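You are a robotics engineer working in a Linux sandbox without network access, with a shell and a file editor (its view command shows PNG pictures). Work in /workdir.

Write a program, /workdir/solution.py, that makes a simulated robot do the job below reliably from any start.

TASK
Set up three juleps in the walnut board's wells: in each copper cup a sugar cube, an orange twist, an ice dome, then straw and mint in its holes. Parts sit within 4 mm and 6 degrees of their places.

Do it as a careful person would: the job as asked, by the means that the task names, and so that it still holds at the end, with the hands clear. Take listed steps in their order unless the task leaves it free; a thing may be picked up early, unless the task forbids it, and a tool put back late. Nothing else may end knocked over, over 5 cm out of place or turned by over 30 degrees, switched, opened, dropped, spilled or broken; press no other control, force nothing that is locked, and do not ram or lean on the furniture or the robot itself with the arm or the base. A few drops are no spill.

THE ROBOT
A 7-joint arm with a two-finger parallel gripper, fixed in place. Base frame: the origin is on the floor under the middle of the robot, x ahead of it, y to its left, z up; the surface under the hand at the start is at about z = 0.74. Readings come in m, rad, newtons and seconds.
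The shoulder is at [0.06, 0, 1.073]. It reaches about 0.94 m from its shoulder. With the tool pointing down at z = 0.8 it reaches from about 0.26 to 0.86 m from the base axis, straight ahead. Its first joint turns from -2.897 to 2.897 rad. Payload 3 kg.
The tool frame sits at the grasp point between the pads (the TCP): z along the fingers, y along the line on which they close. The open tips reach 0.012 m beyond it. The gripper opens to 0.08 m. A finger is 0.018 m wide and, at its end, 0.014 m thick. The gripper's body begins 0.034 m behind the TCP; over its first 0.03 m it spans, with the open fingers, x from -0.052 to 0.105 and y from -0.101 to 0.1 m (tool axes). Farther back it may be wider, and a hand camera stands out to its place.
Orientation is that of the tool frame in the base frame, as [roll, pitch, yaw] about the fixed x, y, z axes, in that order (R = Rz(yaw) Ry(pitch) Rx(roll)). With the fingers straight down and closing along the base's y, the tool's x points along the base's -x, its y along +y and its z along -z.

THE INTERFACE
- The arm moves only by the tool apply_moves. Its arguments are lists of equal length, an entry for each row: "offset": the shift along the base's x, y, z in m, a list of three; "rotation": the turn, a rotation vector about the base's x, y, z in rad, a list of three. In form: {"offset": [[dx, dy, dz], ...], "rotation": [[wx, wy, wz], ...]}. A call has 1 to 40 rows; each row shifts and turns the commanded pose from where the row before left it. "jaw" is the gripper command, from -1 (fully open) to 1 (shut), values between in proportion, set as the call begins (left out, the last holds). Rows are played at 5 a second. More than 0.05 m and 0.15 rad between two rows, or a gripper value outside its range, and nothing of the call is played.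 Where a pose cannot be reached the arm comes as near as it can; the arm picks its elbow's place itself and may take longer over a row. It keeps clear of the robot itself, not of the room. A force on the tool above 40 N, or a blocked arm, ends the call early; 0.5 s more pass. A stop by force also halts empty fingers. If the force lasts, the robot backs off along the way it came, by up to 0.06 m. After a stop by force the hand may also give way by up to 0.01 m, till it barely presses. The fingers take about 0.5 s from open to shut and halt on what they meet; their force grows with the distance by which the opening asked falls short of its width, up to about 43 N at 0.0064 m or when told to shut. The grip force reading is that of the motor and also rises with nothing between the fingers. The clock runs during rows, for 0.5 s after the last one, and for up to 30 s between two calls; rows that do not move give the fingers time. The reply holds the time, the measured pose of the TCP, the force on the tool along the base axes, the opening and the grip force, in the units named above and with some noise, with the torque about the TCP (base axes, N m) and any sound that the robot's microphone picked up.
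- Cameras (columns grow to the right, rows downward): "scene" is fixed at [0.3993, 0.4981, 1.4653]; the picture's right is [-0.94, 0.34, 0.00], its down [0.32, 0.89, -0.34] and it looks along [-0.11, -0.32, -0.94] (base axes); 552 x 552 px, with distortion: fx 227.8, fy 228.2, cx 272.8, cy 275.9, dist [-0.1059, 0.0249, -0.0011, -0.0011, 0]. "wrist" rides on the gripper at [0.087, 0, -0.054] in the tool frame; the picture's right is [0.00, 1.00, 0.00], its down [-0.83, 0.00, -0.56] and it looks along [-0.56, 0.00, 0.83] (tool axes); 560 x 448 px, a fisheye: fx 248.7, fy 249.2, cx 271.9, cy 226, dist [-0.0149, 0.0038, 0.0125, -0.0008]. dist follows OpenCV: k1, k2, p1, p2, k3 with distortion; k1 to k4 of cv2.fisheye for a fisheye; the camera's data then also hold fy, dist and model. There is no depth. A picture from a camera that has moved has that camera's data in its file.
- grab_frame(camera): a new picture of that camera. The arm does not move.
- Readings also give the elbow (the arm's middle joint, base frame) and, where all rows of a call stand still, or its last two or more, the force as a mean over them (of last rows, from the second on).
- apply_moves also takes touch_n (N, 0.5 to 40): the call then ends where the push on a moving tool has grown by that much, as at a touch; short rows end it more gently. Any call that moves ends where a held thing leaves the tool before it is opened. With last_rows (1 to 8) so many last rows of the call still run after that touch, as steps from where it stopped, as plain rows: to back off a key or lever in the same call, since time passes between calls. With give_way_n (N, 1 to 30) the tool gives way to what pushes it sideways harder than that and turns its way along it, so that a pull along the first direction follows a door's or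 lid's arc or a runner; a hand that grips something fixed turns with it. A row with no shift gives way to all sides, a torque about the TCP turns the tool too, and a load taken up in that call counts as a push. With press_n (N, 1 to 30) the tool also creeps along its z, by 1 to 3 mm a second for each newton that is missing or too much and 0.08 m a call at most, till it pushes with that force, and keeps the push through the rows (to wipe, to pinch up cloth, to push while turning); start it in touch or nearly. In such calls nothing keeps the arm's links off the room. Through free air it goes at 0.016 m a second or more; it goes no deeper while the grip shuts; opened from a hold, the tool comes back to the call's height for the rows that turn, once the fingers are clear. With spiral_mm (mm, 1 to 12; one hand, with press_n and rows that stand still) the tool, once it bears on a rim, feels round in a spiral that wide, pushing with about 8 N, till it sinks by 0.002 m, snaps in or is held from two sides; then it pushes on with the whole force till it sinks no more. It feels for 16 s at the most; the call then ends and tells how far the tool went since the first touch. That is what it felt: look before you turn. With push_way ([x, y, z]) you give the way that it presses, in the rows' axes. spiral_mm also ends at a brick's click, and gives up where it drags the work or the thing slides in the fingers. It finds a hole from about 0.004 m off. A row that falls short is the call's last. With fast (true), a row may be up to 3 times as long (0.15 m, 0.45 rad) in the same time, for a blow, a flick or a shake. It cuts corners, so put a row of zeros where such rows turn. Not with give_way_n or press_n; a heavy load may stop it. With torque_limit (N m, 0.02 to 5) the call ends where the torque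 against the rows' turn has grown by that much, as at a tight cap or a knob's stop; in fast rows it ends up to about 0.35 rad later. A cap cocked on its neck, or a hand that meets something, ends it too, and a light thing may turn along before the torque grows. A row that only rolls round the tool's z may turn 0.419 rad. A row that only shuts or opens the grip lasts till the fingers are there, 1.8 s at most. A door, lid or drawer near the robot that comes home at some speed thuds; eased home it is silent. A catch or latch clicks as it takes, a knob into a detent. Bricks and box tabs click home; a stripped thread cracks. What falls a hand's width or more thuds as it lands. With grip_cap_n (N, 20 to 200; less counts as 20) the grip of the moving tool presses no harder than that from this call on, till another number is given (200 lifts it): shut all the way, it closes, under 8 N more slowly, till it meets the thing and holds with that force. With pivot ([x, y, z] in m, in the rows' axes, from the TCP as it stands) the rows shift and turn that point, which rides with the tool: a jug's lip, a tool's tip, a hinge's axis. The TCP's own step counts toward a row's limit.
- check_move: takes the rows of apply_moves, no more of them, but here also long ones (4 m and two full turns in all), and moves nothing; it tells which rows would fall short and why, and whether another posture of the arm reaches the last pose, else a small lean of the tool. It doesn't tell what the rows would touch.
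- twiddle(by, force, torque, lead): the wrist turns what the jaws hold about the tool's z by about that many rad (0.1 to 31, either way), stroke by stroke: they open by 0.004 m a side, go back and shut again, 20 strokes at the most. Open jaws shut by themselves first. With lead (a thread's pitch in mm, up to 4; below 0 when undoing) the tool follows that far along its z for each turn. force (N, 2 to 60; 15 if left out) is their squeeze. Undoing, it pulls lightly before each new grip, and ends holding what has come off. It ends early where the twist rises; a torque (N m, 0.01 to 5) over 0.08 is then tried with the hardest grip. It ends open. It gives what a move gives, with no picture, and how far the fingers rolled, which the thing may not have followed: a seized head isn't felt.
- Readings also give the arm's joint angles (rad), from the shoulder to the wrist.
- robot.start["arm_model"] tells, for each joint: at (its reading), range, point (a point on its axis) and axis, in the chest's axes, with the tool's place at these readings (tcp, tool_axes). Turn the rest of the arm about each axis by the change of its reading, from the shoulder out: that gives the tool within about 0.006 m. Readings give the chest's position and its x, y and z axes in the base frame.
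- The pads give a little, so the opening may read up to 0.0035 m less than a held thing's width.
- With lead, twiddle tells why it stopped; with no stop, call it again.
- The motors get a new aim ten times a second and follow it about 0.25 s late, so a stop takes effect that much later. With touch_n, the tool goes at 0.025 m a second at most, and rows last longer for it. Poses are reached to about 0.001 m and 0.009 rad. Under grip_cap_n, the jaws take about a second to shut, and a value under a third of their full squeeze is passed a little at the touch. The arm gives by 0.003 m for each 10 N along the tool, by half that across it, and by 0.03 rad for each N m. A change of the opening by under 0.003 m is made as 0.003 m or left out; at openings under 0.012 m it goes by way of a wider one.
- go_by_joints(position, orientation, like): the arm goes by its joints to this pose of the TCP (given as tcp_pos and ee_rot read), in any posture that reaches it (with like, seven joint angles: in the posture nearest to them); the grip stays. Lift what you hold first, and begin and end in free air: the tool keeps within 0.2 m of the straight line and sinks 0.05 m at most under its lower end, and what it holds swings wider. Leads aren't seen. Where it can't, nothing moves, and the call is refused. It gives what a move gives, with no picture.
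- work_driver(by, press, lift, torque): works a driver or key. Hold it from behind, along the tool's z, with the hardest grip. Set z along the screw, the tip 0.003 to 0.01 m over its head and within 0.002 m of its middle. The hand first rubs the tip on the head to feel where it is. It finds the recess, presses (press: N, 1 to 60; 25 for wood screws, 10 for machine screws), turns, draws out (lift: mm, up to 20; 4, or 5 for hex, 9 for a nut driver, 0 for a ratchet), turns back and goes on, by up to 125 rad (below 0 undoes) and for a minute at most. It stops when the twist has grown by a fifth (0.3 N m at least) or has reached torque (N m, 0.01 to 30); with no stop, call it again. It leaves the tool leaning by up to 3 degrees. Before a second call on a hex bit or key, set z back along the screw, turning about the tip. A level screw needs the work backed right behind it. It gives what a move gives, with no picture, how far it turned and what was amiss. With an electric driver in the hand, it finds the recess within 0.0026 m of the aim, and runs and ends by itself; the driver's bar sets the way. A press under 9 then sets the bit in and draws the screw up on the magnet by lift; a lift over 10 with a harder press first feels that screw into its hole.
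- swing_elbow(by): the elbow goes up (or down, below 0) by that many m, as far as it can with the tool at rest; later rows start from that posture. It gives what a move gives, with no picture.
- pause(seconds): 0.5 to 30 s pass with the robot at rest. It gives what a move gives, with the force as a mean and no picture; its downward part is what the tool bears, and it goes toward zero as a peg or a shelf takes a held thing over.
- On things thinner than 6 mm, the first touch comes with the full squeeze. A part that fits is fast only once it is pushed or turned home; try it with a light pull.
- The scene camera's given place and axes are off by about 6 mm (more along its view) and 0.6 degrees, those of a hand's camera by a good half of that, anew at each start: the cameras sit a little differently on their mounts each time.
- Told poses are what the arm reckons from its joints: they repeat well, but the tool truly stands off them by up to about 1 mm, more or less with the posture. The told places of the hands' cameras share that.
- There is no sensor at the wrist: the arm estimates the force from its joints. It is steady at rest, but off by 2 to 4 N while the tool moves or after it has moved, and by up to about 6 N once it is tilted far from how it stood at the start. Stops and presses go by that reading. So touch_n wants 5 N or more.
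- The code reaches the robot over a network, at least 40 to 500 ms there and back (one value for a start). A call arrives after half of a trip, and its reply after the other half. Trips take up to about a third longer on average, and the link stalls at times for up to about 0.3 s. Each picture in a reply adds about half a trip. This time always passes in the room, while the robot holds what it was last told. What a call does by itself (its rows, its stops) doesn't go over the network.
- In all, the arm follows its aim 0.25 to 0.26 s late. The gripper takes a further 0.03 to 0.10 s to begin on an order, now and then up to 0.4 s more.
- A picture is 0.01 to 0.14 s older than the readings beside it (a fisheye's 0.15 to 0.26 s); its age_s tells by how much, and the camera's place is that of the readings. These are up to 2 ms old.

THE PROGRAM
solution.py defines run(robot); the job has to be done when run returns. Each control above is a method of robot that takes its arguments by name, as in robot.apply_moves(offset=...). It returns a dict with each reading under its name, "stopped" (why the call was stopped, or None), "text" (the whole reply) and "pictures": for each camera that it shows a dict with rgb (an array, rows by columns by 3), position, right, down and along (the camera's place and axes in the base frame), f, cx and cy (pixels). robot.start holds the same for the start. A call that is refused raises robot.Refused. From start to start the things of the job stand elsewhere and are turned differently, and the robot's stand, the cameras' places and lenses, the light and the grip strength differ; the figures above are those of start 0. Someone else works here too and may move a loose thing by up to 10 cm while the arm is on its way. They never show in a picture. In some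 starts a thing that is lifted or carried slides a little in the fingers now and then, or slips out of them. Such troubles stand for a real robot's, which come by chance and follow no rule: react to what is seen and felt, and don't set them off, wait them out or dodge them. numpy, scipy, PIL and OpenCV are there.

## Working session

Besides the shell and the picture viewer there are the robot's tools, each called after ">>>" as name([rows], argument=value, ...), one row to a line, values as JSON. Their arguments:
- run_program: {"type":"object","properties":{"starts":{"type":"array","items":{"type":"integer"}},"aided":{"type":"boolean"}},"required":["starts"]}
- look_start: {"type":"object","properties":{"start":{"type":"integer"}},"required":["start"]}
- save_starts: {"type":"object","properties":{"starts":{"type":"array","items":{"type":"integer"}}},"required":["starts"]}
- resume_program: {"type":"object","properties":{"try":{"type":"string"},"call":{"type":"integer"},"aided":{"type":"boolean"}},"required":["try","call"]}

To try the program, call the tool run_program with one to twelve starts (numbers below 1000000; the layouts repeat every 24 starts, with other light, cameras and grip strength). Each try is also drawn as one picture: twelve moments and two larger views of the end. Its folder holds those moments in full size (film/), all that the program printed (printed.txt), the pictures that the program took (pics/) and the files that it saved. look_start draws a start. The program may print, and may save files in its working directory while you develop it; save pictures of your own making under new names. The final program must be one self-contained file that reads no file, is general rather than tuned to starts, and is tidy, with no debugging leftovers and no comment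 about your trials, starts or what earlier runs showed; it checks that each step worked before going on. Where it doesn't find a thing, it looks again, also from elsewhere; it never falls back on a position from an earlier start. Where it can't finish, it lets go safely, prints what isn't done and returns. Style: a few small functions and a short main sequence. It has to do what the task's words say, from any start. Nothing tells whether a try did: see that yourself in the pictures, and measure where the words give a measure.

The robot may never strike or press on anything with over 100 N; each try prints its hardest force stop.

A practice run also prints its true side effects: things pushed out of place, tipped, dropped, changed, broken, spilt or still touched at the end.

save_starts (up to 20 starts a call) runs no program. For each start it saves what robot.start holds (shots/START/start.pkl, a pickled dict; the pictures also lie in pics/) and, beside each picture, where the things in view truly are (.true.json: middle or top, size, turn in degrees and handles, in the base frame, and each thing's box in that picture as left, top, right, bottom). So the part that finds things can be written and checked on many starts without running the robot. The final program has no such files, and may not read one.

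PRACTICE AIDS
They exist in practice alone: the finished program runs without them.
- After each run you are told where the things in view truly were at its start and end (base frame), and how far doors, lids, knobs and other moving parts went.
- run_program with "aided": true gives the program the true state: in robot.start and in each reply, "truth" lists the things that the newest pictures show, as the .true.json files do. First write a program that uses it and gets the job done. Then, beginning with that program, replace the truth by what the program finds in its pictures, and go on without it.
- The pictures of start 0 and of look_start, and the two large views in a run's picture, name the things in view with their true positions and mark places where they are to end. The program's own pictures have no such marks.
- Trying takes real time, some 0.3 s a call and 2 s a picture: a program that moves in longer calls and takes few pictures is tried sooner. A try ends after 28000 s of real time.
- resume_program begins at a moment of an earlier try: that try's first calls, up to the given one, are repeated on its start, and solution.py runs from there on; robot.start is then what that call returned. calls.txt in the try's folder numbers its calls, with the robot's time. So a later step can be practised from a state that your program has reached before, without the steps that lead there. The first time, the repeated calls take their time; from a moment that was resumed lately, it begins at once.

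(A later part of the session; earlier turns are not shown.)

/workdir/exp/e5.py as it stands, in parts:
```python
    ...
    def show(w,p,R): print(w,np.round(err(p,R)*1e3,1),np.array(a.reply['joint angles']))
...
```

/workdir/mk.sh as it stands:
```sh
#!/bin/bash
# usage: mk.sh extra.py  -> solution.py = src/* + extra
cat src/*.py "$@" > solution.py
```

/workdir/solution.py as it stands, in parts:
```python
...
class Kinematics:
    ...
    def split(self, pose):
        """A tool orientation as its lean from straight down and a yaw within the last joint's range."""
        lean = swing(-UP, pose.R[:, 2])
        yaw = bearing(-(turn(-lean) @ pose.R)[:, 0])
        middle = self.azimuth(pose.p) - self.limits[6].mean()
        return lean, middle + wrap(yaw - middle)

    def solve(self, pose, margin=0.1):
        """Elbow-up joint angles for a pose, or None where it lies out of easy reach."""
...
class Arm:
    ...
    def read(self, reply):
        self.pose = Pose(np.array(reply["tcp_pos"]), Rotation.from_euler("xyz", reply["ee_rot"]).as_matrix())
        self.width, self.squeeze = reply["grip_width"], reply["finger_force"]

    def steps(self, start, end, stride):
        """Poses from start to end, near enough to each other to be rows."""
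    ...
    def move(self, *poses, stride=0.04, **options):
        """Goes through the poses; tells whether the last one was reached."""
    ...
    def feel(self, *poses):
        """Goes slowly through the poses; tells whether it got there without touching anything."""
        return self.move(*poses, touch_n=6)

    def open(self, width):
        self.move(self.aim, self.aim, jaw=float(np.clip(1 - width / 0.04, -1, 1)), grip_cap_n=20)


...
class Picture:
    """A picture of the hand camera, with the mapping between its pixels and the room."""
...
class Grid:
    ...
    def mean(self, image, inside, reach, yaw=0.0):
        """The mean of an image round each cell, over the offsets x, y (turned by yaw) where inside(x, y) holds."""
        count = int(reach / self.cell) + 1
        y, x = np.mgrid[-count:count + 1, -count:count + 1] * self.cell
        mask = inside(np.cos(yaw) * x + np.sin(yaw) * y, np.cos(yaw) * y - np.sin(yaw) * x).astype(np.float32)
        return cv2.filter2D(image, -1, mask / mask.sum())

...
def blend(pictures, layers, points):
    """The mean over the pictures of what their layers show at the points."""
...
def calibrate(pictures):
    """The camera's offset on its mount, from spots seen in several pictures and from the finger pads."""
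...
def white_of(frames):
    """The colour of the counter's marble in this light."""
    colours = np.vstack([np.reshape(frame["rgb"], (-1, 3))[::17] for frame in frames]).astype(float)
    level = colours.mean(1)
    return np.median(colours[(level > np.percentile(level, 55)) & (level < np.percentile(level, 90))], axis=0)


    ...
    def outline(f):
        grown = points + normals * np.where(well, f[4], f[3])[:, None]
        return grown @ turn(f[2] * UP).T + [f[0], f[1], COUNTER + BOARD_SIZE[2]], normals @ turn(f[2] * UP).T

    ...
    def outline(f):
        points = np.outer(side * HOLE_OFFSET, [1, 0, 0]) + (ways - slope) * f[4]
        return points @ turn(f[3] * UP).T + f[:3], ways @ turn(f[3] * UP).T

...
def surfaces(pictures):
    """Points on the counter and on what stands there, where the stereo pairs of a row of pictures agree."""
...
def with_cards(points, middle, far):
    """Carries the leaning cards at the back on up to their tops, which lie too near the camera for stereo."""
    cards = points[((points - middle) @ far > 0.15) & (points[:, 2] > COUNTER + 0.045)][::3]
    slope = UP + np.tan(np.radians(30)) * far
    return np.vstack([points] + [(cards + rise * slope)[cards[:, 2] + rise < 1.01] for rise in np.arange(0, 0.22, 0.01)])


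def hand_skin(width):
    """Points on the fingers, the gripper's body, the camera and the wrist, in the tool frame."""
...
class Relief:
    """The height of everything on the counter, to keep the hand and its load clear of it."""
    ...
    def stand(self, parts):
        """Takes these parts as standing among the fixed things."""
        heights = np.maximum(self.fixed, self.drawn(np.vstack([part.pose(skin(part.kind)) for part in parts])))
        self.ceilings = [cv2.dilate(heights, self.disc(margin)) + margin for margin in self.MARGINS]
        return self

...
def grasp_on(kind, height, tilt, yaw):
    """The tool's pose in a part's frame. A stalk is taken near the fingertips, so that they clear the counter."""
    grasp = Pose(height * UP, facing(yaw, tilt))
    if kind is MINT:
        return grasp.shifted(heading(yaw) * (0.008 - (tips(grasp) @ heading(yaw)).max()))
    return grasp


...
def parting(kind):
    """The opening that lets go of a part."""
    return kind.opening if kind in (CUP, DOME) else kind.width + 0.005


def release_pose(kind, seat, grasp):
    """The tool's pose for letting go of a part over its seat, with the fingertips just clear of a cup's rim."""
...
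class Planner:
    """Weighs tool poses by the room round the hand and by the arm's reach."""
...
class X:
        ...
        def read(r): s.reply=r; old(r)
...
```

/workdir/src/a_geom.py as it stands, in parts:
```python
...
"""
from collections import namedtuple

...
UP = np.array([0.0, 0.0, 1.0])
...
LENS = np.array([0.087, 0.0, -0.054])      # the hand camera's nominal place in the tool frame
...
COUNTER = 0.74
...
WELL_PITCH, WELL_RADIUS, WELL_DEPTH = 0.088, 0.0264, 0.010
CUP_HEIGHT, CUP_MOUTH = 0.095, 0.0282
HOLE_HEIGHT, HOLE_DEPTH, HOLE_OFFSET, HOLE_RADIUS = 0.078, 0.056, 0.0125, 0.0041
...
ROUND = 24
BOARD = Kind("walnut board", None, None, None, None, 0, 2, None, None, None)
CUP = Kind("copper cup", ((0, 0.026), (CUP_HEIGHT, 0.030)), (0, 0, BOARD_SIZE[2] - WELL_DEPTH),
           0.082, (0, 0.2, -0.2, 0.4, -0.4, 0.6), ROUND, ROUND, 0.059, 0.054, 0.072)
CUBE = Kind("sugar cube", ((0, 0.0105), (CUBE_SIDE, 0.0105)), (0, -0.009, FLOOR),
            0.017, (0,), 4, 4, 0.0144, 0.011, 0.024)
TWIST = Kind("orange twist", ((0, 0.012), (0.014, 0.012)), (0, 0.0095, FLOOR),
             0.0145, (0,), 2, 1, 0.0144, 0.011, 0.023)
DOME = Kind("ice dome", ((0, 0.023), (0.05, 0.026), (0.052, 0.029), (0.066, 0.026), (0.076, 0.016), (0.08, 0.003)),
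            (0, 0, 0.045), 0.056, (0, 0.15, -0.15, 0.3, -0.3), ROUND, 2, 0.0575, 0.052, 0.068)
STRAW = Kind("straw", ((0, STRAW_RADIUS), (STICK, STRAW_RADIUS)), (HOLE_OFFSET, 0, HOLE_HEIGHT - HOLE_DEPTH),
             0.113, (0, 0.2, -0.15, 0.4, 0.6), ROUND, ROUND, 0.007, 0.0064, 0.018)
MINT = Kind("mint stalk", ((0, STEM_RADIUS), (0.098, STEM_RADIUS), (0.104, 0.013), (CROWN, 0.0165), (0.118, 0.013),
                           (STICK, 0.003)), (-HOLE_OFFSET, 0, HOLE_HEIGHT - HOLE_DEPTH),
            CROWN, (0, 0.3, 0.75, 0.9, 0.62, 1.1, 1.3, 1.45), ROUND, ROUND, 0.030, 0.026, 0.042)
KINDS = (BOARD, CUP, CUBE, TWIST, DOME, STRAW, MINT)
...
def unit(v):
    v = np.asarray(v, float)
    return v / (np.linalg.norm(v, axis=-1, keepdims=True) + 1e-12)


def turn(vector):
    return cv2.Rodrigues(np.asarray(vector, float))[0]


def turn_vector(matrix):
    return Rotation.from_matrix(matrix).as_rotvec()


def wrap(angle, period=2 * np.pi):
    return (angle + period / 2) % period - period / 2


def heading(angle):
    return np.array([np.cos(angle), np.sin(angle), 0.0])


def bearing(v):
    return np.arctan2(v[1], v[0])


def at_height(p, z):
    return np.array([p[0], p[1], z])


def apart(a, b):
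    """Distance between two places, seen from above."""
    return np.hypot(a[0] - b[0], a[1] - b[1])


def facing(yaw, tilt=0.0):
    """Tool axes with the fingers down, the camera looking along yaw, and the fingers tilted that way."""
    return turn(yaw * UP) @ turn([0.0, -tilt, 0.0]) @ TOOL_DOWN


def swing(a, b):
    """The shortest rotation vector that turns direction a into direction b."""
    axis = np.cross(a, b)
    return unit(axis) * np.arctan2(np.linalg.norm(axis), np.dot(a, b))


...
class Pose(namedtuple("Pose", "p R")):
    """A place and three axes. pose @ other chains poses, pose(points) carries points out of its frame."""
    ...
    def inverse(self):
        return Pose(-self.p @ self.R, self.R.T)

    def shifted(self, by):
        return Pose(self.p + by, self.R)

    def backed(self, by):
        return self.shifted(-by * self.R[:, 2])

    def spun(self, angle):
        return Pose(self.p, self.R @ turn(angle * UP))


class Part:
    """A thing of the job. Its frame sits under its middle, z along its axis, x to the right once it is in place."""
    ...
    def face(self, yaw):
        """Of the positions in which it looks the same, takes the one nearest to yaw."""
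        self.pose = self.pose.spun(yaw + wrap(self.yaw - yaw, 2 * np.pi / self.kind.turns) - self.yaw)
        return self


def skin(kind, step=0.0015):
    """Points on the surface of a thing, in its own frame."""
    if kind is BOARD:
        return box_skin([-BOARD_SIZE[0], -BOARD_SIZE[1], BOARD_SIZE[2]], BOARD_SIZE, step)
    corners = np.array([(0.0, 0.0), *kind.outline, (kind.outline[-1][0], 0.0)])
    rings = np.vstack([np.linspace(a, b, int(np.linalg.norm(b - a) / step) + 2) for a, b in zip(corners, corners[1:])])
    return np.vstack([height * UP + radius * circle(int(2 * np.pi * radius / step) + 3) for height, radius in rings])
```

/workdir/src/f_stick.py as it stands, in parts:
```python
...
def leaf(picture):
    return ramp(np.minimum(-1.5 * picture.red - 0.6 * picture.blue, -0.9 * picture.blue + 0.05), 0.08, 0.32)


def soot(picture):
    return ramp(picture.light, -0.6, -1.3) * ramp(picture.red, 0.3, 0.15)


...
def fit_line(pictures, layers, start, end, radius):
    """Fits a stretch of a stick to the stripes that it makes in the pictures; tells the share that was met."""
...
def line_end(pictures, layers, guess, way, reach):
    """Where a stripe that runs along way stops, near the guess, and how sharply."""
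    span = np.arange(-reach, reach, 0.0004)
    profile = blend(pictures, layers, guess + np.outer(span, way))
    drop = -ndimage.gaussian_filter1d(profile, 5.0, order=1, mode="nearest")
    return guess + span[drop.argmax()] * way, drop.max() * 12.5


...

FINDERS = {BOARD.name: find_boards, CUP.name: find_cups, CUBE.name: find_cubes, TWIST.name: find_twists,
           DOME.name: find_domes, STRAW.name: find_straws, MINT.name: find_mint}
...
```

```bash
cd /workdir && python3 - <<'E'
s=open('src/f_stick.py').read()
a=s.index('FINDERS = {')
s=s[:a]+'''def stain(kind, picture):
    return leaf(picture) if kind is MINT else soot(picture)


def fit_planted(kind, pictures, seat):
    """The straw or stalk that stands in a dome's hole."""
    layers = [stain(kind, picture) for picture in pictures]
    rises = np.linspace(0.006, 0.034 if kind is MINT else 0.062, 8)[:, None]
    trials = np.stack(np.meshgrid(*[np.linspace(-1, 1, count) for count in (7, 7, 1, 13, 13, 1)]), -1).reshape(-1, 1, 6)
    lines = seat + HOLE_DEPTH * UP + trials[..., :3] * [0.0045, 0.0045, 0] + rises * (UP + trials[..., 3:] * [0.16, 0.16, 0])
    line = lines[blend(pictures, [cv2.GaussianBlur(layer, (0, 0), 2) for layer in layers], lines).mean(1).argmax()]
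    low, high, share = fit_line(pictures, layers, line[0], line[-1], kind.outline[0][1])
    way = unit(high - low)
    return Part(kind, low + way * (seat[2] - low[2]) / way[2], way=way, quality=share)


def fit_held(picture, kind, pose):
    """The straw or stalk that hangs from the fingers about at this pose, measured by its free end."""
    layers = [stain(kind, picture)]
    low, high, share = fit_line([picture], layers, pose(0.008 * UP), pose((kind.grip - 0.03) * UP), kind.outline[0][1])
    way = unit(high - low)
    end, sharp = line_end([picture], layers, low - 0.008 * way, -way, 0.02)
    top, ray = high + 0.03 * way - picture.place, unit(end - picture.place)
    foot = picture.place + ray * (ray @ top + np.sqrt(max((ray @ top) ** 2 - top @ top + kind.grip ** 2, 0.0)))
    stick = Part(kind, foot, quality=share * (sharp > 0.3))
    stick.pose = Pose(foot, turn(swing(pose.R[:, 2], picture.place + top - foot)) @ pose.R)
    return stick


FINDERS = {BOARD.name: find_boards, CUP.name: find_cups, CUBE.name: find_cubes, TWIST.name: find_twists,
           DOME.name: find_domes, STRAW.name: find_straws, MINT.name: find_mint}


def find(kind, pictures, middle, reach, **where):
    """The things of a kind that the pictures show within reach of a place, the best seen first."""
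    return [part for part in FINDERS[kind.name](pictures, middle, reach, **where) if apart(part.middle, middle) < reach]
'''
open('src/f_stick.py','w').write(s)
E
cat > src/i_hand.py <<'E'


# ------------------------------------------------------------------ moving, looking and gripping

class Trouble(Exception):
    """Something that keeps a step from going as planned."""


class Hand(Arm):
    """The arm with its camera and its load. It keeps clear of what its relief holds."""

    def __init__(self, robot):
        super().__init__(robot)
        self.mount, self.white, self.relief = np.zeros(6), None, None
        self.load = self.held = None

    def shape(self):
        """Points on the hand and its load, in the tool frame."""
        load = [self.held(skin(self.load.kind, 0.004))] if self.load else []
        return np.vstack([hand_skin(self.width)] + load)

    def headroom(self, pose, shape):
        return self.relief.headroom(pose(shape)) if self.relief else 0.0

    def holds(self, kind):
        return self.squeeze > 0.6 and abs(self.width - kind.width) < 0.004

    def go(self, *poses, **options):
        arrived = self.move(*poses, **options)
        if self.load and not self.holds(self.load.kind):
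            raise Trouble(f"a {self.load.kind.name} slipped from the fingers")
        if not arrived:
            raise Trouble("the arm was stopped on its way")

    def within_reach(self, pose):
        """The pose, drawn towards the middle of the arm's range as far as it has to be."""
        way = heading(self.joints.azimuth(pose.p)) * np.sign(0.55 - apart(pose.p, self.joints.shoulder))
        nearer = (pose.shifted(pull * way) for pull in np.arange(0, 0.3, 0.015))
        return next((near for near in nearer if self.joints.solve(near) is not None), pose)

    def travel(self, goal):
        """Goes to a pose, over whatever stands in the way."""
        shape, path = self.shape(), [self.aim] + self.steps(self.aim, goal, 0.015)
        rises = [self.headroom(pose, shape) for pose in path]
        if max(rises) <= 0.001:
            return self.go(goal)
        level = max(pose.p[2] + max(rise, 0.0) for pose, rise in zip(path, rises))
        first, last = (self.within_reach(Pose(at_height(end.p, level), end.R)) for end in (self.aim, goal))
        self.go(first, first, last, last, goal)

    def settle(self, pose, level=0.004, tries=6):
        """Takes up a pose exactly, making up for the play in the joints; tells whether it came level enough."""
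        for _ in range(tries):
            shift, spin = pose.p - self.pose.p, turn_vector(pose.R @ self.pose.R.T)
            if np.abs(shift).max() < 0.0005 and np.hypot(*spin[:2]) < level and abs(spin[2]) < 0.01:
                return True
            self.go(Pose(self.aim.p + 0.7 * shift, turn(0.7 * spin) @ self.aim.R))
        return False

    def frame(self):
        self.go(self.aim, self.aim)
        return self.robot.grab_frame(camera="wrist")["pictures"]["wrist"], self.pose, self.width

    def snap(self):
        return Picture(*self.frame(), self.mount, self.white)

    def aim_lens(self, lens, yaw, tilt=0.0):
        """Takes the camera to a place, or as near as the arm and the things on the counter let it."""
        azimuth, shape = self.joints.azimuth(lens), self.shape()
        yaw = azimuth + np.clip(0.8 + wrap(yaw - azimuth - 0.8), -1.85, 3.45)
        way = heading(azimuth) * np.sign(0.55 - apart(lens, self.joints.shoulder))
        for pull, lean in product(np.arange(0, 0.3, 0.02), (0.0, 0.15, 0.3)):
            R = turn(lean * np.cross(UP, way)) @ facing(yaw, tilt)
            pose = Pose(lens + pull * way - R @ LENS, R)
            pose = pose.shifted(UP * max(self.headroom(pose, shape), 0.0))
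            if self.joints.solve(pose) is not None:
                return self.travel(pose)

    def look(self, lens, yaw, tilt=0.0):
        self.aim_lens(lens, yaw, tilt)
        return self.snap()

    def look_round(self, spot, yaw, height=0.16):
        """Three pictures of a spot from above."""
        return [self.look(spot + turn(yaw * UP) @ (height * np.array([ahead, left, 1.0])), yaw, -0.15)
                for ahead, left in ((-0.35, 0.3), (-0.35, -0.3), (0.1, 0.0))]

    def grip(self, part, grasp):
        """Closes on a part and works out how it sits between the pads."""
        self.open(part.kind.pinch)
        self.go(self.aim)
        if not self.holds(part.kind):
            raise Trouble(f"the fingers missed a {part.kind.name}")
        off = self.pose.inverse() @ part.pose @ grasp
        self.load = part
        self.held = Pose(off.p * [1, 0, 1], turn(turn_vector(off.R) * [0, 1, 0])) @ grasp.inverse()

    def release(self):
        """Lets go, and draws the fingers back."""
        part, self.load = self.load, None
        part.pose = self.pose @ self.held
        self.open(parting(part.kind))
        self.go(self.aim, self.aim.backed(0.04), stride=0.015)
E
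cat > src/j_job.py <<'E'


# ------------------------------------------------------------------ knowing the counter

class Counter:
    """The board, the parts that lie loose, and those that have been put in their places."""

    def __init__(self, hand, middle, far):
        self.hand, self.middle, self.far = hand, middle, far
        self.board, self.loose, self.placed = None, [], [{}, {}, {}]

    def things(self, *but):
        placed = [part for well in self.placed for part in well.values()]
        return [part for part in [self.board, *self.loose, *placed] if part not in but]

    def refresh(self):
        self.hand.relief.stand(self.things(self.hand.load))

    def host(self, kind, well):
        return self.board if kind is CUP else self.placed[well][(DOME if kind in (STRAW, MINT) else CUP).name]

    def seat(self, kind, well):
        host = self.host(kind, well)
        axes = turn((host if host.kind is DOME else self.board).yaw * UP)
        return Pose(host.foot + axes @ (np.array(kind.seat) + [(kind is CUP) * (well - 1) * WELL_PITCH, 0, 0]), axes)

    def note(self, kind, pictures, middle, reach):
        """Replaces what was known of a kind's loose parts round a place by what the pictures show."""
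        placed = [well[kind.name] for well in self.placed if kind.name in well]
        kept = [part for part in self.loose if part.kind is kind and apart(part.middle, middle) >= reach]
        seen = [part.face(self.far - np.pi / 2) if kind in (CUBE, DOME) else part for part in find(kind, pictures, middle, reach)
                if all(np.linalg.norm(part.middle - other.middle) > 0.015 for other in placed + kept)]
        self.loose = [part for part in self.loose if part.kind is not kind] + (seen + kept)[:3 - len(placed)]

    def sweep(self, shift=0.0):
        """Pictures of the whole working area, taken in rows."""
        far, left = heading(self.far), heading(self.far + np.pi / 2)
        rows = ((-0.21, np.linspace(0.32, -0.38, 11), 0.0), (-0.03, np.linspace(-0.38, 0.32, 11), 0.0),
                (0.1, np.linspace(0.26, -0.3, 9), np.pi))
        return [self.hand.look(self.middle + (depth + shift + 0.02 * (-1) ** k) * far + side * left + 1.07 * UP,
                               self.far + yaw, -0.25)
                for depth, sides, yaw in rows for k, side in enumerate(sides)]

    def search(self, kinds, pictures):
        for kind in kinds:
            self.note(kind, pictures, self.middle - 0.1 * heading(self.far) - 0.03 * heading(self.far + np.pi / 2), 0.45)


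def overview(hand, shift):
    """Frames from high over the counter, all round the front of the robot."""
    frames = []
    for azimuth, radius, yaw in ((-0.1, 0.42, 0), (0.15, 0.55, 0.7), (0.4, 0.45, 0), (0.6, 0.58, -0.7),
                                 (0.85, 0.45, 0), (1.05, 0.58, 0.7), (1.35, 0.45, 0)):
        hand.aim_lens(at_height(hand.joints.shoulder, 1.14) + (radius + shift) * heading(azimuth), azimuth + yaw, -0.15)
        frames.append(hand.frame())
    return frames


def survey(hand):
    """Measures the camera's mount, then finds the parts and all that stands round them."""
    for shift in (0.0, 0.06, -0.05):
        frames = overview(hand, shift)
        hand.white = white_of([frame[0] for frame in frames])
        pictures = [Picture(*frame, hand.mount, hand.white) for frame in frames]
        hand.mount = calibrate(pictures)
        domes = np.array([dome.foot for dome in find(DOME, pictures, np.array([0.45, 0.3, 0.0]), 0.55)[:3]])
        if len(domes) >= 2:
            break
    else:
        raise Trouble("the ice domes are nowhere to be seen")
    middle = at_height(domes.mean(0), 0.0)
    row = np.linalg.svd((domes - domes.mean(0))[:, :2])[2][0]
    counter = Counter(hand, middle, bearing(middle) + wrap(bearing(row) + np.pi / 2 - bearing(middle), np.pi))
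    for shift in (0.0, -0.05):
        pictures = counter.sweep(shift)
        boards = find(BOARD, pictures, middle - 0.12 * heading(counter.far), 0.4)
        if boards:
            break
    else:
        raise Trouble("the board is nowhere to be seen")
    counter.board = boards[0].face(counter.far - np.pi / 2)
    counter.search(KINDS[1:], pictures)
    hand.relief = Relief(with_cards(surfaces(pictures), middle, heading(counter.far)), counter.things(), middle)
    return counter


# ------------------------------------------------------------------ the steps

def plan(counter, part, seat, host=None):
    """The cost of taking a part to a seat, the grasp, and the turn of the seat that goes with it."""
    open_host = host if part.kind in (CUBE, TWIST, DOME) else None
    result = Planner(counter.hand.joints, counter.hand.relief).grasp(
        part, seat, counter.things(part), counter.things(part, open_host))
    counter.refresh()
    return result


def look_closely(counter, part, yaw):
    """Measures a loose part from near by; raises Trouble if it isn't where it was."""
    hand, kind = counter.hand, part.kind
    pictures = hand.look_round(part.middle + UP * (0.04 if kind in (CUP, DOME, STRAW) else 0.0), yaw, 0.2 if kind is MINT else 0.16)
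    seen = [other for other in find(kind, pictures, part.middle, 0.02)
            if np.linalg.norm(other.middle - part.middle) < 0.006 and other.way @ part.way > 0.99]
    if not seen:
        counter.note(kind, hand.look_round(at_height(part.middle, COUNTER), yaw, 0.28), part.middle, 0.16)
        raise Trouble(f"a {kind.name} has been moved")
    spin = turn_vector(seen[0].pose.R.T @ part.pose.R)[2]
    part.pose = seen[0].pose.spun(spin - wrap(spin, 2 * np.pi / kind.turns) * (kind.turns != ROUND))


def take(counter, part, grasp):
    hand, goal = counter.hand, part.pose @ grasp
    hand.open(part.kind.opening)
    hand.travel(goal.backed(0.04))
    hand.snap()
    hand.go(goal, touch_n=6)
    hand.settle(goal)
    hand.grip(part, grasp)
    counter.refresh()


def put(counter, seat):
    hand, kind = counter.hand, counter.hand.load.kind
    hand.go(hand.aim.shifted(0.05 * UP), stride=0.02)
    hand.snap()

    def goal():
        return release_pose(kind, seat, hand.held.inverse())

    hover = {CUP.name: 0.025, DOME.name: 0.06, STRAW.name: HOLE_DEPTH + 0.018, MINT.name: 0.04}.get(kind.name, 0.02)
    hand.travel(goal().shifted(hover * UP))
    picture = hand.snap()
    if kind in (STRAW, MINT):
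        stick = fit_held(picture, kind, hand.pose @ hand.held)
        if stick.quality > 0.6:
            hand.held = hand.pose.inverse() @ stick.pose
            seat = Pose(seat.p, turn(swing(stick.way, UP)) @ stick.pose.R)
    hand.settle(goal().shifted((hover - 0.012) * UP))
    hand.feel(hand.aim.shifted((0.012 - hover) * UP))
    hand.settle(goal(), *((0.0007, 25) if kind in (CUBE, TWIST) else (0.004, 0)))
    hand.snap()
    hand.release()


def stand_up(counter, stick, seat):
    """Takes a leaning straw or stalk by its top and stands it upright in the middle of its hole."""
    hand = counter.hand
    hand.relief.stand(counter.things(stick))
    sides = [grasp_on(stick.kind, 0.0, yaw) for yaw in bearing(seat.R[:, 0]) - stick.yaw + np.array([0, np.pi])]
    costs = Planner(hand.joints, hand.relief).costs([stick.pose @ grasp for grasp in sides], hand_skin(stick.kind.opening))
    counter.refresh()
    if costs.min() == np.inf:
        raise Trouble(f"no room to stand a {stick.kind.name} up")
    take(counter, stick, sides[costs.argmin()])
    hand.snap()
    now = hand.pose @ hand.held
    goal = Pose(seat.p, turn(swing(now.R[:, 2], UP)) @ now.R) @ hand.held.inverse()
    hand.go(hand.aim.shifted(0.003 * UP), goal.shifted(0.003 * UP), stride=0.003)
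    hand.settle(goal.shifted(0.002 * UP))
    hand.go(hand.aim.shifted(-0.002 * UP))
    hand.snap()
    hand.release()


def inspect(counter, kind, well):
    """The part as it stands at its seat, or None."""
    hand, seat = counter.hand, counter.seat(kind, well).p
    yaw = hand.joints.split(hand.aim)[1]
    if kind in (STRAW, MINT):
        hand.open(0.06)
        yaws = counter.board.yaw + np.array([0.25, 0.75, 1.25, 1.75]) * np.pi
        yaws = sorted(yaws, key=lambda yaw: wrap(yaw - hand.joints.azimuth(seat) - 0.8))
        stick = fit_planted(kind, [hand.look(seat + 0.195 * UP - 0.1 * heading(yaw), yaw, 0.3) for yaw in yaws], seat)
        return stick if stick.quality > 0.6 else None
    if kind in (CUBE, TWIST):
        rim = counter.placed[well][CUP.name].pose(CUP_HEIGHT * UP)
        pictures = [hand.look(rim + 0.11 * UP + 0.016 * heading(yaw + side), yaw, -0.1) for side in (0.0, 2.1, 4.2)]
    else:
        pictures = hand.look_round(seat + kind.outline[-1][0] * UP, yaw, 0.14)
    return next(iter(find(kind, pictures, seat, 0.025, floor=seat[2])), None)


def in_place(part, seat):
    """Whether a part sits well within 4 mm and 6 degrees of its seat."""
    turned = 0.0 if part.kind.turns == ROUND else wrap(part.yaw - bearing(seat.R[:, 0]), 2 * np.pi / part.kind.turns)
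    return (max(apart(part.foot, seat.p), apart(part.middle, seat.p)) < 0.0033 and abs(part.foot[2] - seat.p[2]) < 0.003
            and np.hypot(turned, np.arccos(part.way[2])) < np.radians(4.5))


def fit(counter, kind, well):
    """Brings a part of a kind to its place at a well."""
    for _ in range(4):
        try:
            seat = counter.seat(kind, well)
            plans = [(*plan(counter, part, seat, counter.host(kind, well)), part) for part in counter.loose if part.kind is kind]
            if not plans:
                counter.search([kind], counter.sweep(-0.03))
                continue
            cost, grasp, spin, part = min(plans, key=lambda option: option[0])
            if grasp is None:
                print("no grasp")
                return
            counter.hand.open(max(kind.opening, 0.05))
            look_closely(counter, part, counter.hand.joints.split(part.pose @ grasp)[1])
            take(counter, part, grasp)
            put(counter, seat.spun(spin))
            counter.loose.remove(part)
            part.pose = seat
            counter.placed[well][kind.name] = part
            counter.refresh()
            for _ in range(4):
                seen = inspect(counter, kind, well)
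                if seen:
                    part.pose = seen.face(counter.board.yaw).pose if kind is DOME else seen.pose
                    counter.refresh()
                if not seen or in_place(seen, seat) or kind not in (STRAW, MINT):
                    return
                stand_up(counter, part, seat)
            return
        except Trouble as trouble:
            print(trouble)
            hand = counter.hand
            if hand.load:
                hand.snap = lambda: None
                part, hand.load = hand.load, None
                del hand.snap
                hand.snap()
                counter.note(kind, hand.look_round(at_height(hand.pose.p, COUNTER), hand.joints.split(hand.aim)[1], 0.3), hand.pose.p, 0.2)
            counter.refresh()


def run(robot):
    hand = Hand(robot)
    counter = survey(hand)
    for kind in (CUP, CUBE, TWIST, DOME):
        for well in (2, 1, 0):
            fit(counter, kind, well)
    for well in (2, 1, 0):
        for kind in (STRAW, MINT):
            fit(counter, kind, well)
    hand.travel(Pose(at_height(counter.board.foot, 1.1), facing(counter.far)))
    hand.snap()
E
sed -i 's/^from collections import namedtuple/from collections import namedtuple\nfrom itertools import product/' src/a_geom.py
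cat > exp/log.py <<'E'


# ---------------------------------------------------------------- development log
import pickle, sys, traceback, time
np.set_printoptions(linewidth=200, suppress=True, precision=1)
LOG = dict(frames=[], events=[], calls=[], tag=[], truth={})
_out = open('log.txt', 'w')
def say(*a):
    print('%4d %6.1f' % (len(LOG['calls']), LOG['calls'][-1]['time_s'] if LOG['calls'] else 0), *a, file=_out, flush=True)
_print = print
def print(*a):
    say('PRINT', *a)
NAMES = {'copper cup': 'cup', 'sugar cube': 'cube', 'orange twist': 'twist', 'ice dome': 'dome', 'straw': 'straw', 'mint stalk': 'mint', 'walnut board': 'board'}
def true_of(part, at=None):
    at = part.middle if at is None else at
    T = [t for t in LOG.get('T', []) if NAMES[part.kind.name] in t['name'] and 'block' not in t['name']]
    return min(T, key=lambda t: np.linalg.norm(t['centre'] - at), default=None)
def versus(part):
    t = true_of(part)
    if t is None: return 'no truth'
    return 'true-est %s yaw %.0f tilt %d' % ((t['centre'] - part.middle) * 1e3, np.degrees(wrap(np.radians(t['yaw']) - part.yaw, 2 * np.pi / part.kind.turns)), t['tilt'])
class Spy:
    def __init__(s, robot): s.r = robot; s.start = robot.start; s.Refused = robot.Refused
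    def __getattr__(s, name):
        f = getattr(s.r, name)
        def call(**k):
            r = f(**k)
            LOG['calls'].append({**{q: r.get(q) for q in ('time_s', 'tcp_pos', 'ee_rot', 'contact_force', 'grip_width', 'finger_force', 'stopped', 'joint angles', 'sound')}, 'name': name, 'tag': '/'.join(LOG['tag'])})
            if r.get('time_s') is None: LOG['calls'][-1]['time_s'] = LOG['calls'][-2]['time_s']
            if name == 'grab_frame': LOG['T'] = r.get('truth', [])
            if r.get('stopped'): say('STOP', '/'.join(LOG['tag']), r['stopped'][:150], r.get('contact_force'), r.get('tcp_pos'))
            if r.get('sound'): say('SOUND', r['sound'])
            return r
        return call
def traced(name, after=None, owner=None):
    f = getattr(owner, name) if owner else globals()[name]
    def g(*a, **k):
        LOG['tag'].append(name)
        try: r = f(*a, **k)
        finally: LOG['tag'].pop()
        if after: after(r, *a, **k)
        return r
    setattr(owner, name, g) if owner else globals().__setitem__(name, g)
def _frame(r, hand):
    rec = dict(call=len(LOG['calls']), p=hand.pose.p, R=hand.pose.R, width=hand.width, tag='/'.join(LOG['tag']), truth=LOG['T'], step=LOG.get('step'),
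               load=hand.load and hand.load.kind.name, held=hand.load and tuple(hand.held), cam={k: v for k, v in r[0].items() if k != 'rgb'})
    LOG['frames'].append(rec); LOG['mount'], LOG['white'] = hand.mount, hand.white
    if hand.load:
        q = Part(hand.load.kind, [0, 0, 0]); q.pose = hand.pose @ hand.held; t = true_of(q)
        if t: say('   held', rec['tag'], 'off', (t['centre'] - q.middle) @ hand.pose.R * 1e3, 'tilt %d/%.0f' % (t['tilt'], np.degrees(np.arccos(min(q.way[2], 1)))), 'yaw %.0f' % np.degrees(wrap(np.radians(t['yaw']) - q.yaw, 2 * np.pi / q.kind.turns)), 'w %.1f f %.1f' % (hand.width * 1e3, hand.squeeze), 'level', turn_vector(q.pose.R @ turn(-q.yaw * UP))[:2] * 1e3 if q.way[2] > 0.99 else '')
def _inspect(r, counter, kind, well):
    seat = counter.seat(kind, well); q = Part(kind, seat.p, bearing(seat.R[:, 0]))
    say('   inspect', kind.name, well, 'TRUE vs seat:', versus(q), '| seen', r and ('foot %s mid %s yaw %.1f tilt %.1f q %.2f' % ((r.foot - seat.p) @ seat.R * 1e3, (r.middle - q.middle) @ seat.R * 1e3, np.degrees(wrap(r.yaw - q.yaw, 2 * np.pi / kind.turns)), np.degrees(np.arccos(r.way[2])), r.quality)))
    LOG['events'].append(('inspect', len(LOG['frames']), kind.name, well, tuple(seat), true_of(q)))
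def _survey(c, hand):
    say('survey mount', hand.mount * 1e3, [(NAMES[k.name], sum(p.kind is k for p in c.loose)) for k in KINDS[1:]], 'board %.0f' % np.degrees(wrap(c.board.yaw - c.far + np.pi / 2)))
    LOG['counter'] = c
traced('frame', _frame, Hand)
traced('survey', _survey)
traced('inspect', _inspect)
traced('look_closely', lambda r, c, part, *a: say('   close', versus(part)))
traced('plan', lambda r, c, part, *a, **k: say('   plan', part.middle * 1e3, '%.1f' % r[0], '' if r[1] is None else 'tilt %.2f' % np.arccos(-r[1].R[2, 2])))
traced('settle', lambda r, h, pose, *a, **k: r or say('   unsettled', '/'.join(LOG['tag']), (pose.p - h.pose.p) * 1e3, turn_vector(pose.R @ h.pose.R.T) * 1e3), Hand)
for _n in ('take', 'put', 'stand_up'): traced(_n)
_fit = fit
def fit(counter, kind, well):
    LOG['step'] = (kind.name, well); say('FIT', kind.name, well); return _fit(counter, kind, well)
_run = run
def run(robot):
    t = time.time()
    try: _run(Spy(robot))
    except Exception: say(traceback.format_exc()); _print('CRASH')
    say('END real %.0f' % (time.time() - t))
    c = LOG.pop('counter', None)
    if c: LOG.update(middle=c.middle, far=c.far, fixed=c.hand.relief.fixed)
    LOG['start'] = {k: v for k, v in robot.start.items() if k != 'pictures'}
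    pickle.dump(LOG, open('log.pkl', 'wb'))
E
./mk.sh exp/log.py; python3 -c "
import ast;ast.parse(open('/workdir/solution.py').read())"
```

```text
(no output)
```

>>> run_program(starts=[48,65], aided=true)

```text
start 48: the program crashed; ended at 106 s after 114 calls; force stops 0; side effects: none; picture: runs/027_start48/film.png
truly, at the start (base frame, m): walnut serving board middle [0.359, 0.505, 0.751], turned -45.0 degrees; copper julep cup middle [0.257, 0.393, 0.787], turned 1.0 degrees; white sugar cube middle [0.515, 0.318, 0.751], turned -47.0 degrees; orange twist middle [0.546, 0.284, 0.751], turned -53.0 degrees; crushed ice dome middle [0.389, 0.632, 0.784], turned -44.0 degrees; black paper straw middle [0.626, 0.495, 0.808], turned -40.0 degrees; mint stalk middle [0.386, 0.177, 0.749], turned 53.0 degrees; copper julep cup middle [0.07, 0.505, 0.787], turned -133.0 degrees; white sugar cube middle [0.549, 0.35, 0.751], turned -40.0 degrees; orange twist middle [0.581, 0.316, 0.751], turned -47.0 degrees; crushed ice dome middle [0.452, 0.571, 0.784], turned -44.0 degrees; black paper straw middle [0.664, 0.463, 0.808], turned -40.0 degrees; mint stalk middle [0.751, 0.5, 0.749], turned -64.0 degrees; copper julep cup middle [0.338, 0.747, 0.787], turned -44.0 degrees; white sugar cube middle [0.584, 0.382, 0.751], turned -33.0 degrees; orange twist middle [0.615, 0.348, 0.751], turned -41.0 degrees
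truly, at the end (base frame, m): walnut serving board middle [0.359, 0.505, 0.751], turned -45.0 degrees; copper julep cup middle [0.257, 0.393, 0.787], turned 1.0 degrees; white sugar cube middle [0.515, 0.318, 0.751], turned -47.0 degrees; orange twist middle [0.546, 0.284, 0.751], turned -53.0 degrees; crushed ice dome middle [0.389, 0.632, 0.784], turned -44.0 degrees; black paper straw middle [0.626, 0.495, 0.808], turned -40.0 degrees; mint stalk middle [0.386, 0.177, 0.749], turned 53.0 degrees; copper julep cup middle [0.07, 0.505, 0.787], turned -133.0 degrees; white sugar cube middle [0.549, 0.35, 0.751], turned -40.0 degrees; orange twist middle [0.581, 0.316, 0.751], turned -47.0 degrees; crushed ice dome middle [0.452, 0.571, 0.784], turned -44.0 degrees; black paper straw middle [0.664, 0.463, 0.808], turned -40.0 degrees; mint stalk middle [0.751, 0.5, 0.749], turned -64.0 degrees; copper julep cup middle [0.338, 0.747, 0.787], turned -44.0 degrees; white sugar cube middle [0.584, 0.382, 0.751], turned -33.0 degrees; orange twist middle [0.615, 0.348, 0.751], turned -41.0 degrees
Traceback (most recent call last):
  File "solution.py", line 1518, in run
    try: _run(Spy(robot))
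         ~~~~^^^^^^^^^^^^
  File "solution.py", line 1439, in run
    counter = survey(hand)
  File "solution.py", line 1488, in g
    if after: after(r, *a, **k)
              ~~~~~^^^^^^^^^^^^
  File "solution.py", line 1503, in _survey
    say('survey mount', hand.mount * 1e3, [(NAMES[k.name], sum(p.kind is k for p in c.loose)) for k in KINDS[1:]], 'board %.0f' % np.degrees(wrap(c.board.yaw - c.far + np.pi / 2)))
    ~~~^^^^^^^^^^^^^^^^^^^^^^^^^^^^^^^^^^^^^^^^^^^^^^^^^^^^^^^^^^^^^^^^^^^^^^^^^^^^^^^^^^^^^^^^^^^^^^^^^^^^^^^^^^^^^^^^^^^^^^^^^^^^^^^^^^^^^^^^^^^^^^^^^^^^^^^^^^^^^^^^^^^^^^^^^^^^^
  File "solution.py", line 1456, in say
    print('%4d %6.1f' % (len(LOG['calls']), LOG['calls'][-1]['time_s'] if LOG['calls'] else 0), *a, file=_out, flush=True)
    ~~~~~^^^^^^^^^^^^^^^^^^^^^^^^^^^^^^^^^^^^^^^^^^^^^^^^^^^^^^^^^^^^^^^^^^^^^^^^^^^^^^^^^^^^^^^^^^^^^^^^^^^^^^^^^^^^^^^^^
TypeError: print() got an unexpected keyword argument 'file'

During handling of the above exception, another exception occurred:

Traceback (most recent call last):
  File "solution.py", line 1519, in run
    except Exception: say(traceback.format_exc()); _print('CRASH')
                      ~~~^^^^^^^^^^^^^^^^^^^^^^^^
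  File "solution.py", line 1456, in say
    print('%4d %6.1f' % (len(LOG['calls']), LOG['calls'][-1]['time_s'] if LOG['calls'] else 0), *a, file=_out, flush=True)
    ~~~~~^^^^^^^^^^^^^^^^^^^^^^^^^^^^^^^^^^^^^^^^^^^^^^^^^^^^^^^^^^^^^^^^^^^^^^^^^^^^^^^^^^^^^^^^^^^^^^^^^^^^^^^^^^^^^^^^^
TypeError: print() got an unexpected keyword argument 'file'

start 65: the program crashed; ended at 149 s after 114 calls; force stops 0; side effects: none; picture: runs/027_start65/film.png
truly, at the start (base frame, m): walnut serving board middle [0.56, 0.12, 0.751], turned -90.0 degrees; copper julep cup middle [0.612, 0.33, 0.787], turned -146.0 degrees; white sugar cube middle [0.484, -0.078, 0.751], turned -96.0 degrees; orange twist middle [0.479, -0.124, 0.751], turned -102.0 degrees; crushed ice dome middle [0.68, 0.223, 0.784], turned -90.0 degrees; black paper straw middle [0.776, -0.057, 0.808], turned -85.0 degrees; mint stalk middle [0.436, 0.128, 0.749], turned -136.0 degrees; copper julep cup middle [0.779, 0.131, 0.787], turned -84.0 degrees; white sugar cube middle [0.53, -0.084, 0.751], turned -89.0 degrees; orange twist middle [0.525, -0.129, 0.751], turned -96.0 degrees; crushed ice dome middle [0.68, 0.135, 0.784], turned -90.0 degrees; black paper straw middle [0.78, -0.107, 0.808], turned -85.0 degrees; mint stalk middle [0.788, 0.234, 0.749], turned 28.0 degrees; copper julep cup middle [0.717, 0.347, 0.787], turned 100.0 degrees; white sugar cube middle [0.577, -0.089, 0.751], turned -82.0 degrees; orange twist middle [0.572, -0.135, 0.751], turned -90.0 degrees
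truly, at the end (base frame, m): walnut serving board middle [0.56, 0.12, 0.751], turned -90.0 degrees; copper julep cup middle [0.612, 0.33, 0.787], turned -146.0 degrees; white sugar cube middle [0.484, -0.078, 0.751], turned -96.0 degrees; orange twist middle [0.479, -0.124, 0.751], turned -102.0 degrees; crushed ice dome middle [0.68, 0.223, 0.784], turned -90.0 degrees; black paper straw middle [0.776, -0.057, 0.808], turned -85.0 degrees; mint stalk middle [0.436, 0.128, 0.749], turned -136.0 degrees; copper julep cup middle [0.779, 0.131, 0.787], turned -84.0 degrees; white sugar cube middle [0.53, -0.084, 0.751], turned -89.0 degrees; orange twist middle [0.525, -0.129, 0.751], turned -96.0 degrees; crushed ice dome middle [0.68, 0.135, 0.784], turned -90.0 degrees; black paper straw middle [0.78, -0.107, 0.808], turned -85.0 degrees; mint stalk middle [0.788, 0.234, 0.749], turned 28.0 degrees; copper julep cup middle [0.717, 0.347, 0.787], turned 100.0 degrees; white sugar cube middle [0.577, -0.089, 0.751], turned -82.0 degrees; orange twist middle [0.572, -0.135, 0.751], turned -90.0 degrees
Traceback (most recent call last):
  File "solution.py", line 1518, in run
    try: _run(Spy(robot))
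         ~~~~^^^^^^^^^^^^
  File "solution.py", line 1439, in run
    counter = survey(hand)
  File "solution.py", line 1488, in g
    if after: after(r, *a, **k)
              ~~~~~^^^^^^^^^^^^
  File "solution.py", line 1503, in _survey
    say('survey mount', hand.mount * 1e3, [(NAMES[k.name], sum(p.kind is k for p in c.loose)) for k in KINDS[1:]], 'board %.0f' % np.degrees(wrap(c.board.yaw - c.far + np.pi / 2)))
    ~~~^^^^^^^^^^^^^^^^^^^^^^^^^^^^^^^^^^^^^^^^^^^^^^^^^^^^^^^^^^^^^^^^^^^^^^^^^^^^^^^^^^^^^^^^^^^^^^^^^^^^^^^^^^^^^^^^^^^^^^^^^^^^^^^^^^^^^^^^^^^^^^^^^^^^^^^^^^^^^^^^^^^^^^^^^^^^^
  File "solution.py", line 1456, in say
    print('%4d %6.1f' % (len(LOG['calls']), LOG['calls'][-1]['time_s'] if LOG['calls'] else 0), *a, file=_out, flush=True)
    ~~~~~^^^^^^^^^^^^^^^^^^^^^^^^^^^^^^^^^^^^^^^^^^^^^^^^^^^^^^^^^^^^^^^^^^^^^^^^^^^^^^^^^^^^^^^^^^^^^^^^^^^^^^^^^^^^^^^^^
TypeError: print() got an unexpected keyword argument 'file'

During handling of the above exception, another exception occurred:

Traceback (most recent call last):
  File "solution.py", line 1519, in run
    except Exception: say(traceback.format_exc()); _print('CRASH')
                      ~~~^^^^^^^^^^^^^^^^^^^^^^^^
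  File "solution.py", line 1456, in say
    print('%4d %6.1f' % (len(LOG['calls']), LOG['calls'][-1]['time_s'] if LOG['calls'] else 0), *a, file=_out, flush=True)
    ~~~~~^^^^^^^^^^^^^^^^^^^^^^^^^^^^^^^^^^^^^^^^^^^^^^^^^^^^^^^^^^^^^^^^^^^^^^^^^^^^^^^^^^^^^^^^^^^^^^^^^^^^^^^^^^^^^^^^^
TypeError: print() got an unexpected keyword argument 'file'
```

```bash
cd /workdir && sed -i "s/^    print('%4d %6.1f'/    _print('%4d %6.1f'/" exp/log.py && grep -n "_print" exp/log.py && ./mk.sh exp/log.py
```

```text
5:np.set_printoptions(linewidth=200, suppress=True, precision=1)
9:    _print('%4d %6.1f' % (len(LOG['calls']), LOG['calls'][-1]['time_s'] if LOG['calls'] else 0), *a, file=_out, flush=True)
10:_print = print
72:    except Exception: say(traceback.format_exc()); _print('CRASH')
```

>>> run_program(starts=[48], aided=true)

```text
start 48: the program ran to its end; ended at 1385 s after 1276 calls; force stops 0; side effects: jl straw2 broken; picture: runs/028_start48/film.png
truly, at the start (base frame, m): walnut serving board middle [0.359, 0.505, 0.751], turned -45.0 degrees; copper julep cup middle [0.257, 0.393, 0.787], turned 1.0 degrees; white sugar cube middle [0.515, 0.318, 0.751], turned -47.0 degrees; orange twist middle [0.546, 0.284, 0.751], turned -53.0 degrees; crushed ice dome middle [0.389, 0.632, 0.784], turned -44.0 degrees; black paper straw middle [0.626, 0.495, 0.808], turned -40.0 degrees; mint stalk middle [0.386, 0.177, 0.749], turned 53.0 degrees; copper julep cup middle [0.07, 0.505, 0.787], turned -133.0 degrees; white sugar cube middle [0.549, 0.35, 0.751], turned -40.0 degrees; orange twist middle [0.581, 0.316, 0.751], turned -47.0 degrees; crushed ice dome middle [0.452, 0.571, 0.784], turned -44.0 degrees; black paper straw middle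 [0.664, 0.463, 0.808], turned -40.0 degrees; mint stalk middle [0.751, 0.5, 0.749], turned -64.0 degrees; copper julep cup middle [0.338, 0.747, 0.787], turned -44.0 degrees; white sugar cube middle [0.584, 0.382, 0.751], turned -33.0 degrees; orange twist middle [0.615, 0.348, 0.751], turned -41.0 degrees
truly, at the end (base frame, m): walnut serving board middle [0.359, 0.505, 0.751], turned -45.0 degrees; copper julep cup middle [0.298, 0.569, 0.799], turned -75.0 degrees; crushed ice dome middle [0.359, 0.505, 0.837], turned -45.0 degrees; black paper straw middle [0.43, 0.544, 0.759], turned 158.0 degrees; mint stalk middle [0.414, 0.457, 0.881], turned -82.0 degrees; copper julep cup middle [0.421, 0.443, 0.799], turned -179.0 degrees; crushed ice dome middle [0.297, 0.569, 0.837], turned -30.0 degrees; black paper straw middle [0.365, 0.346, 0.754], turned 158.0 degrees; mint stalk middle [0.751, 0.5, 0.749], turned -64.0 degrees; copper julep cup middle [0.359, 0.506, 0.799], turned -104.0 degrees; crushed ice dome middle [0.422, 0.444, 0.837], turned -46.0 degrees; black paper straw middle [0.702, 0.431, 0.809], turned -37.0 degrees; mint stalk middle [0.462, 0.692, 0.749], turned 35.0 degrees; ice pan middle [0.452, 0.571, 0.745], turned -44.0 degrees; green bitters bottle middle [0.138, 0.682, 0.792], turned -45.0 degrees; orange bitters bottle middle [0.23, 0.774, 0.792], turned -45.0 degrees
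```

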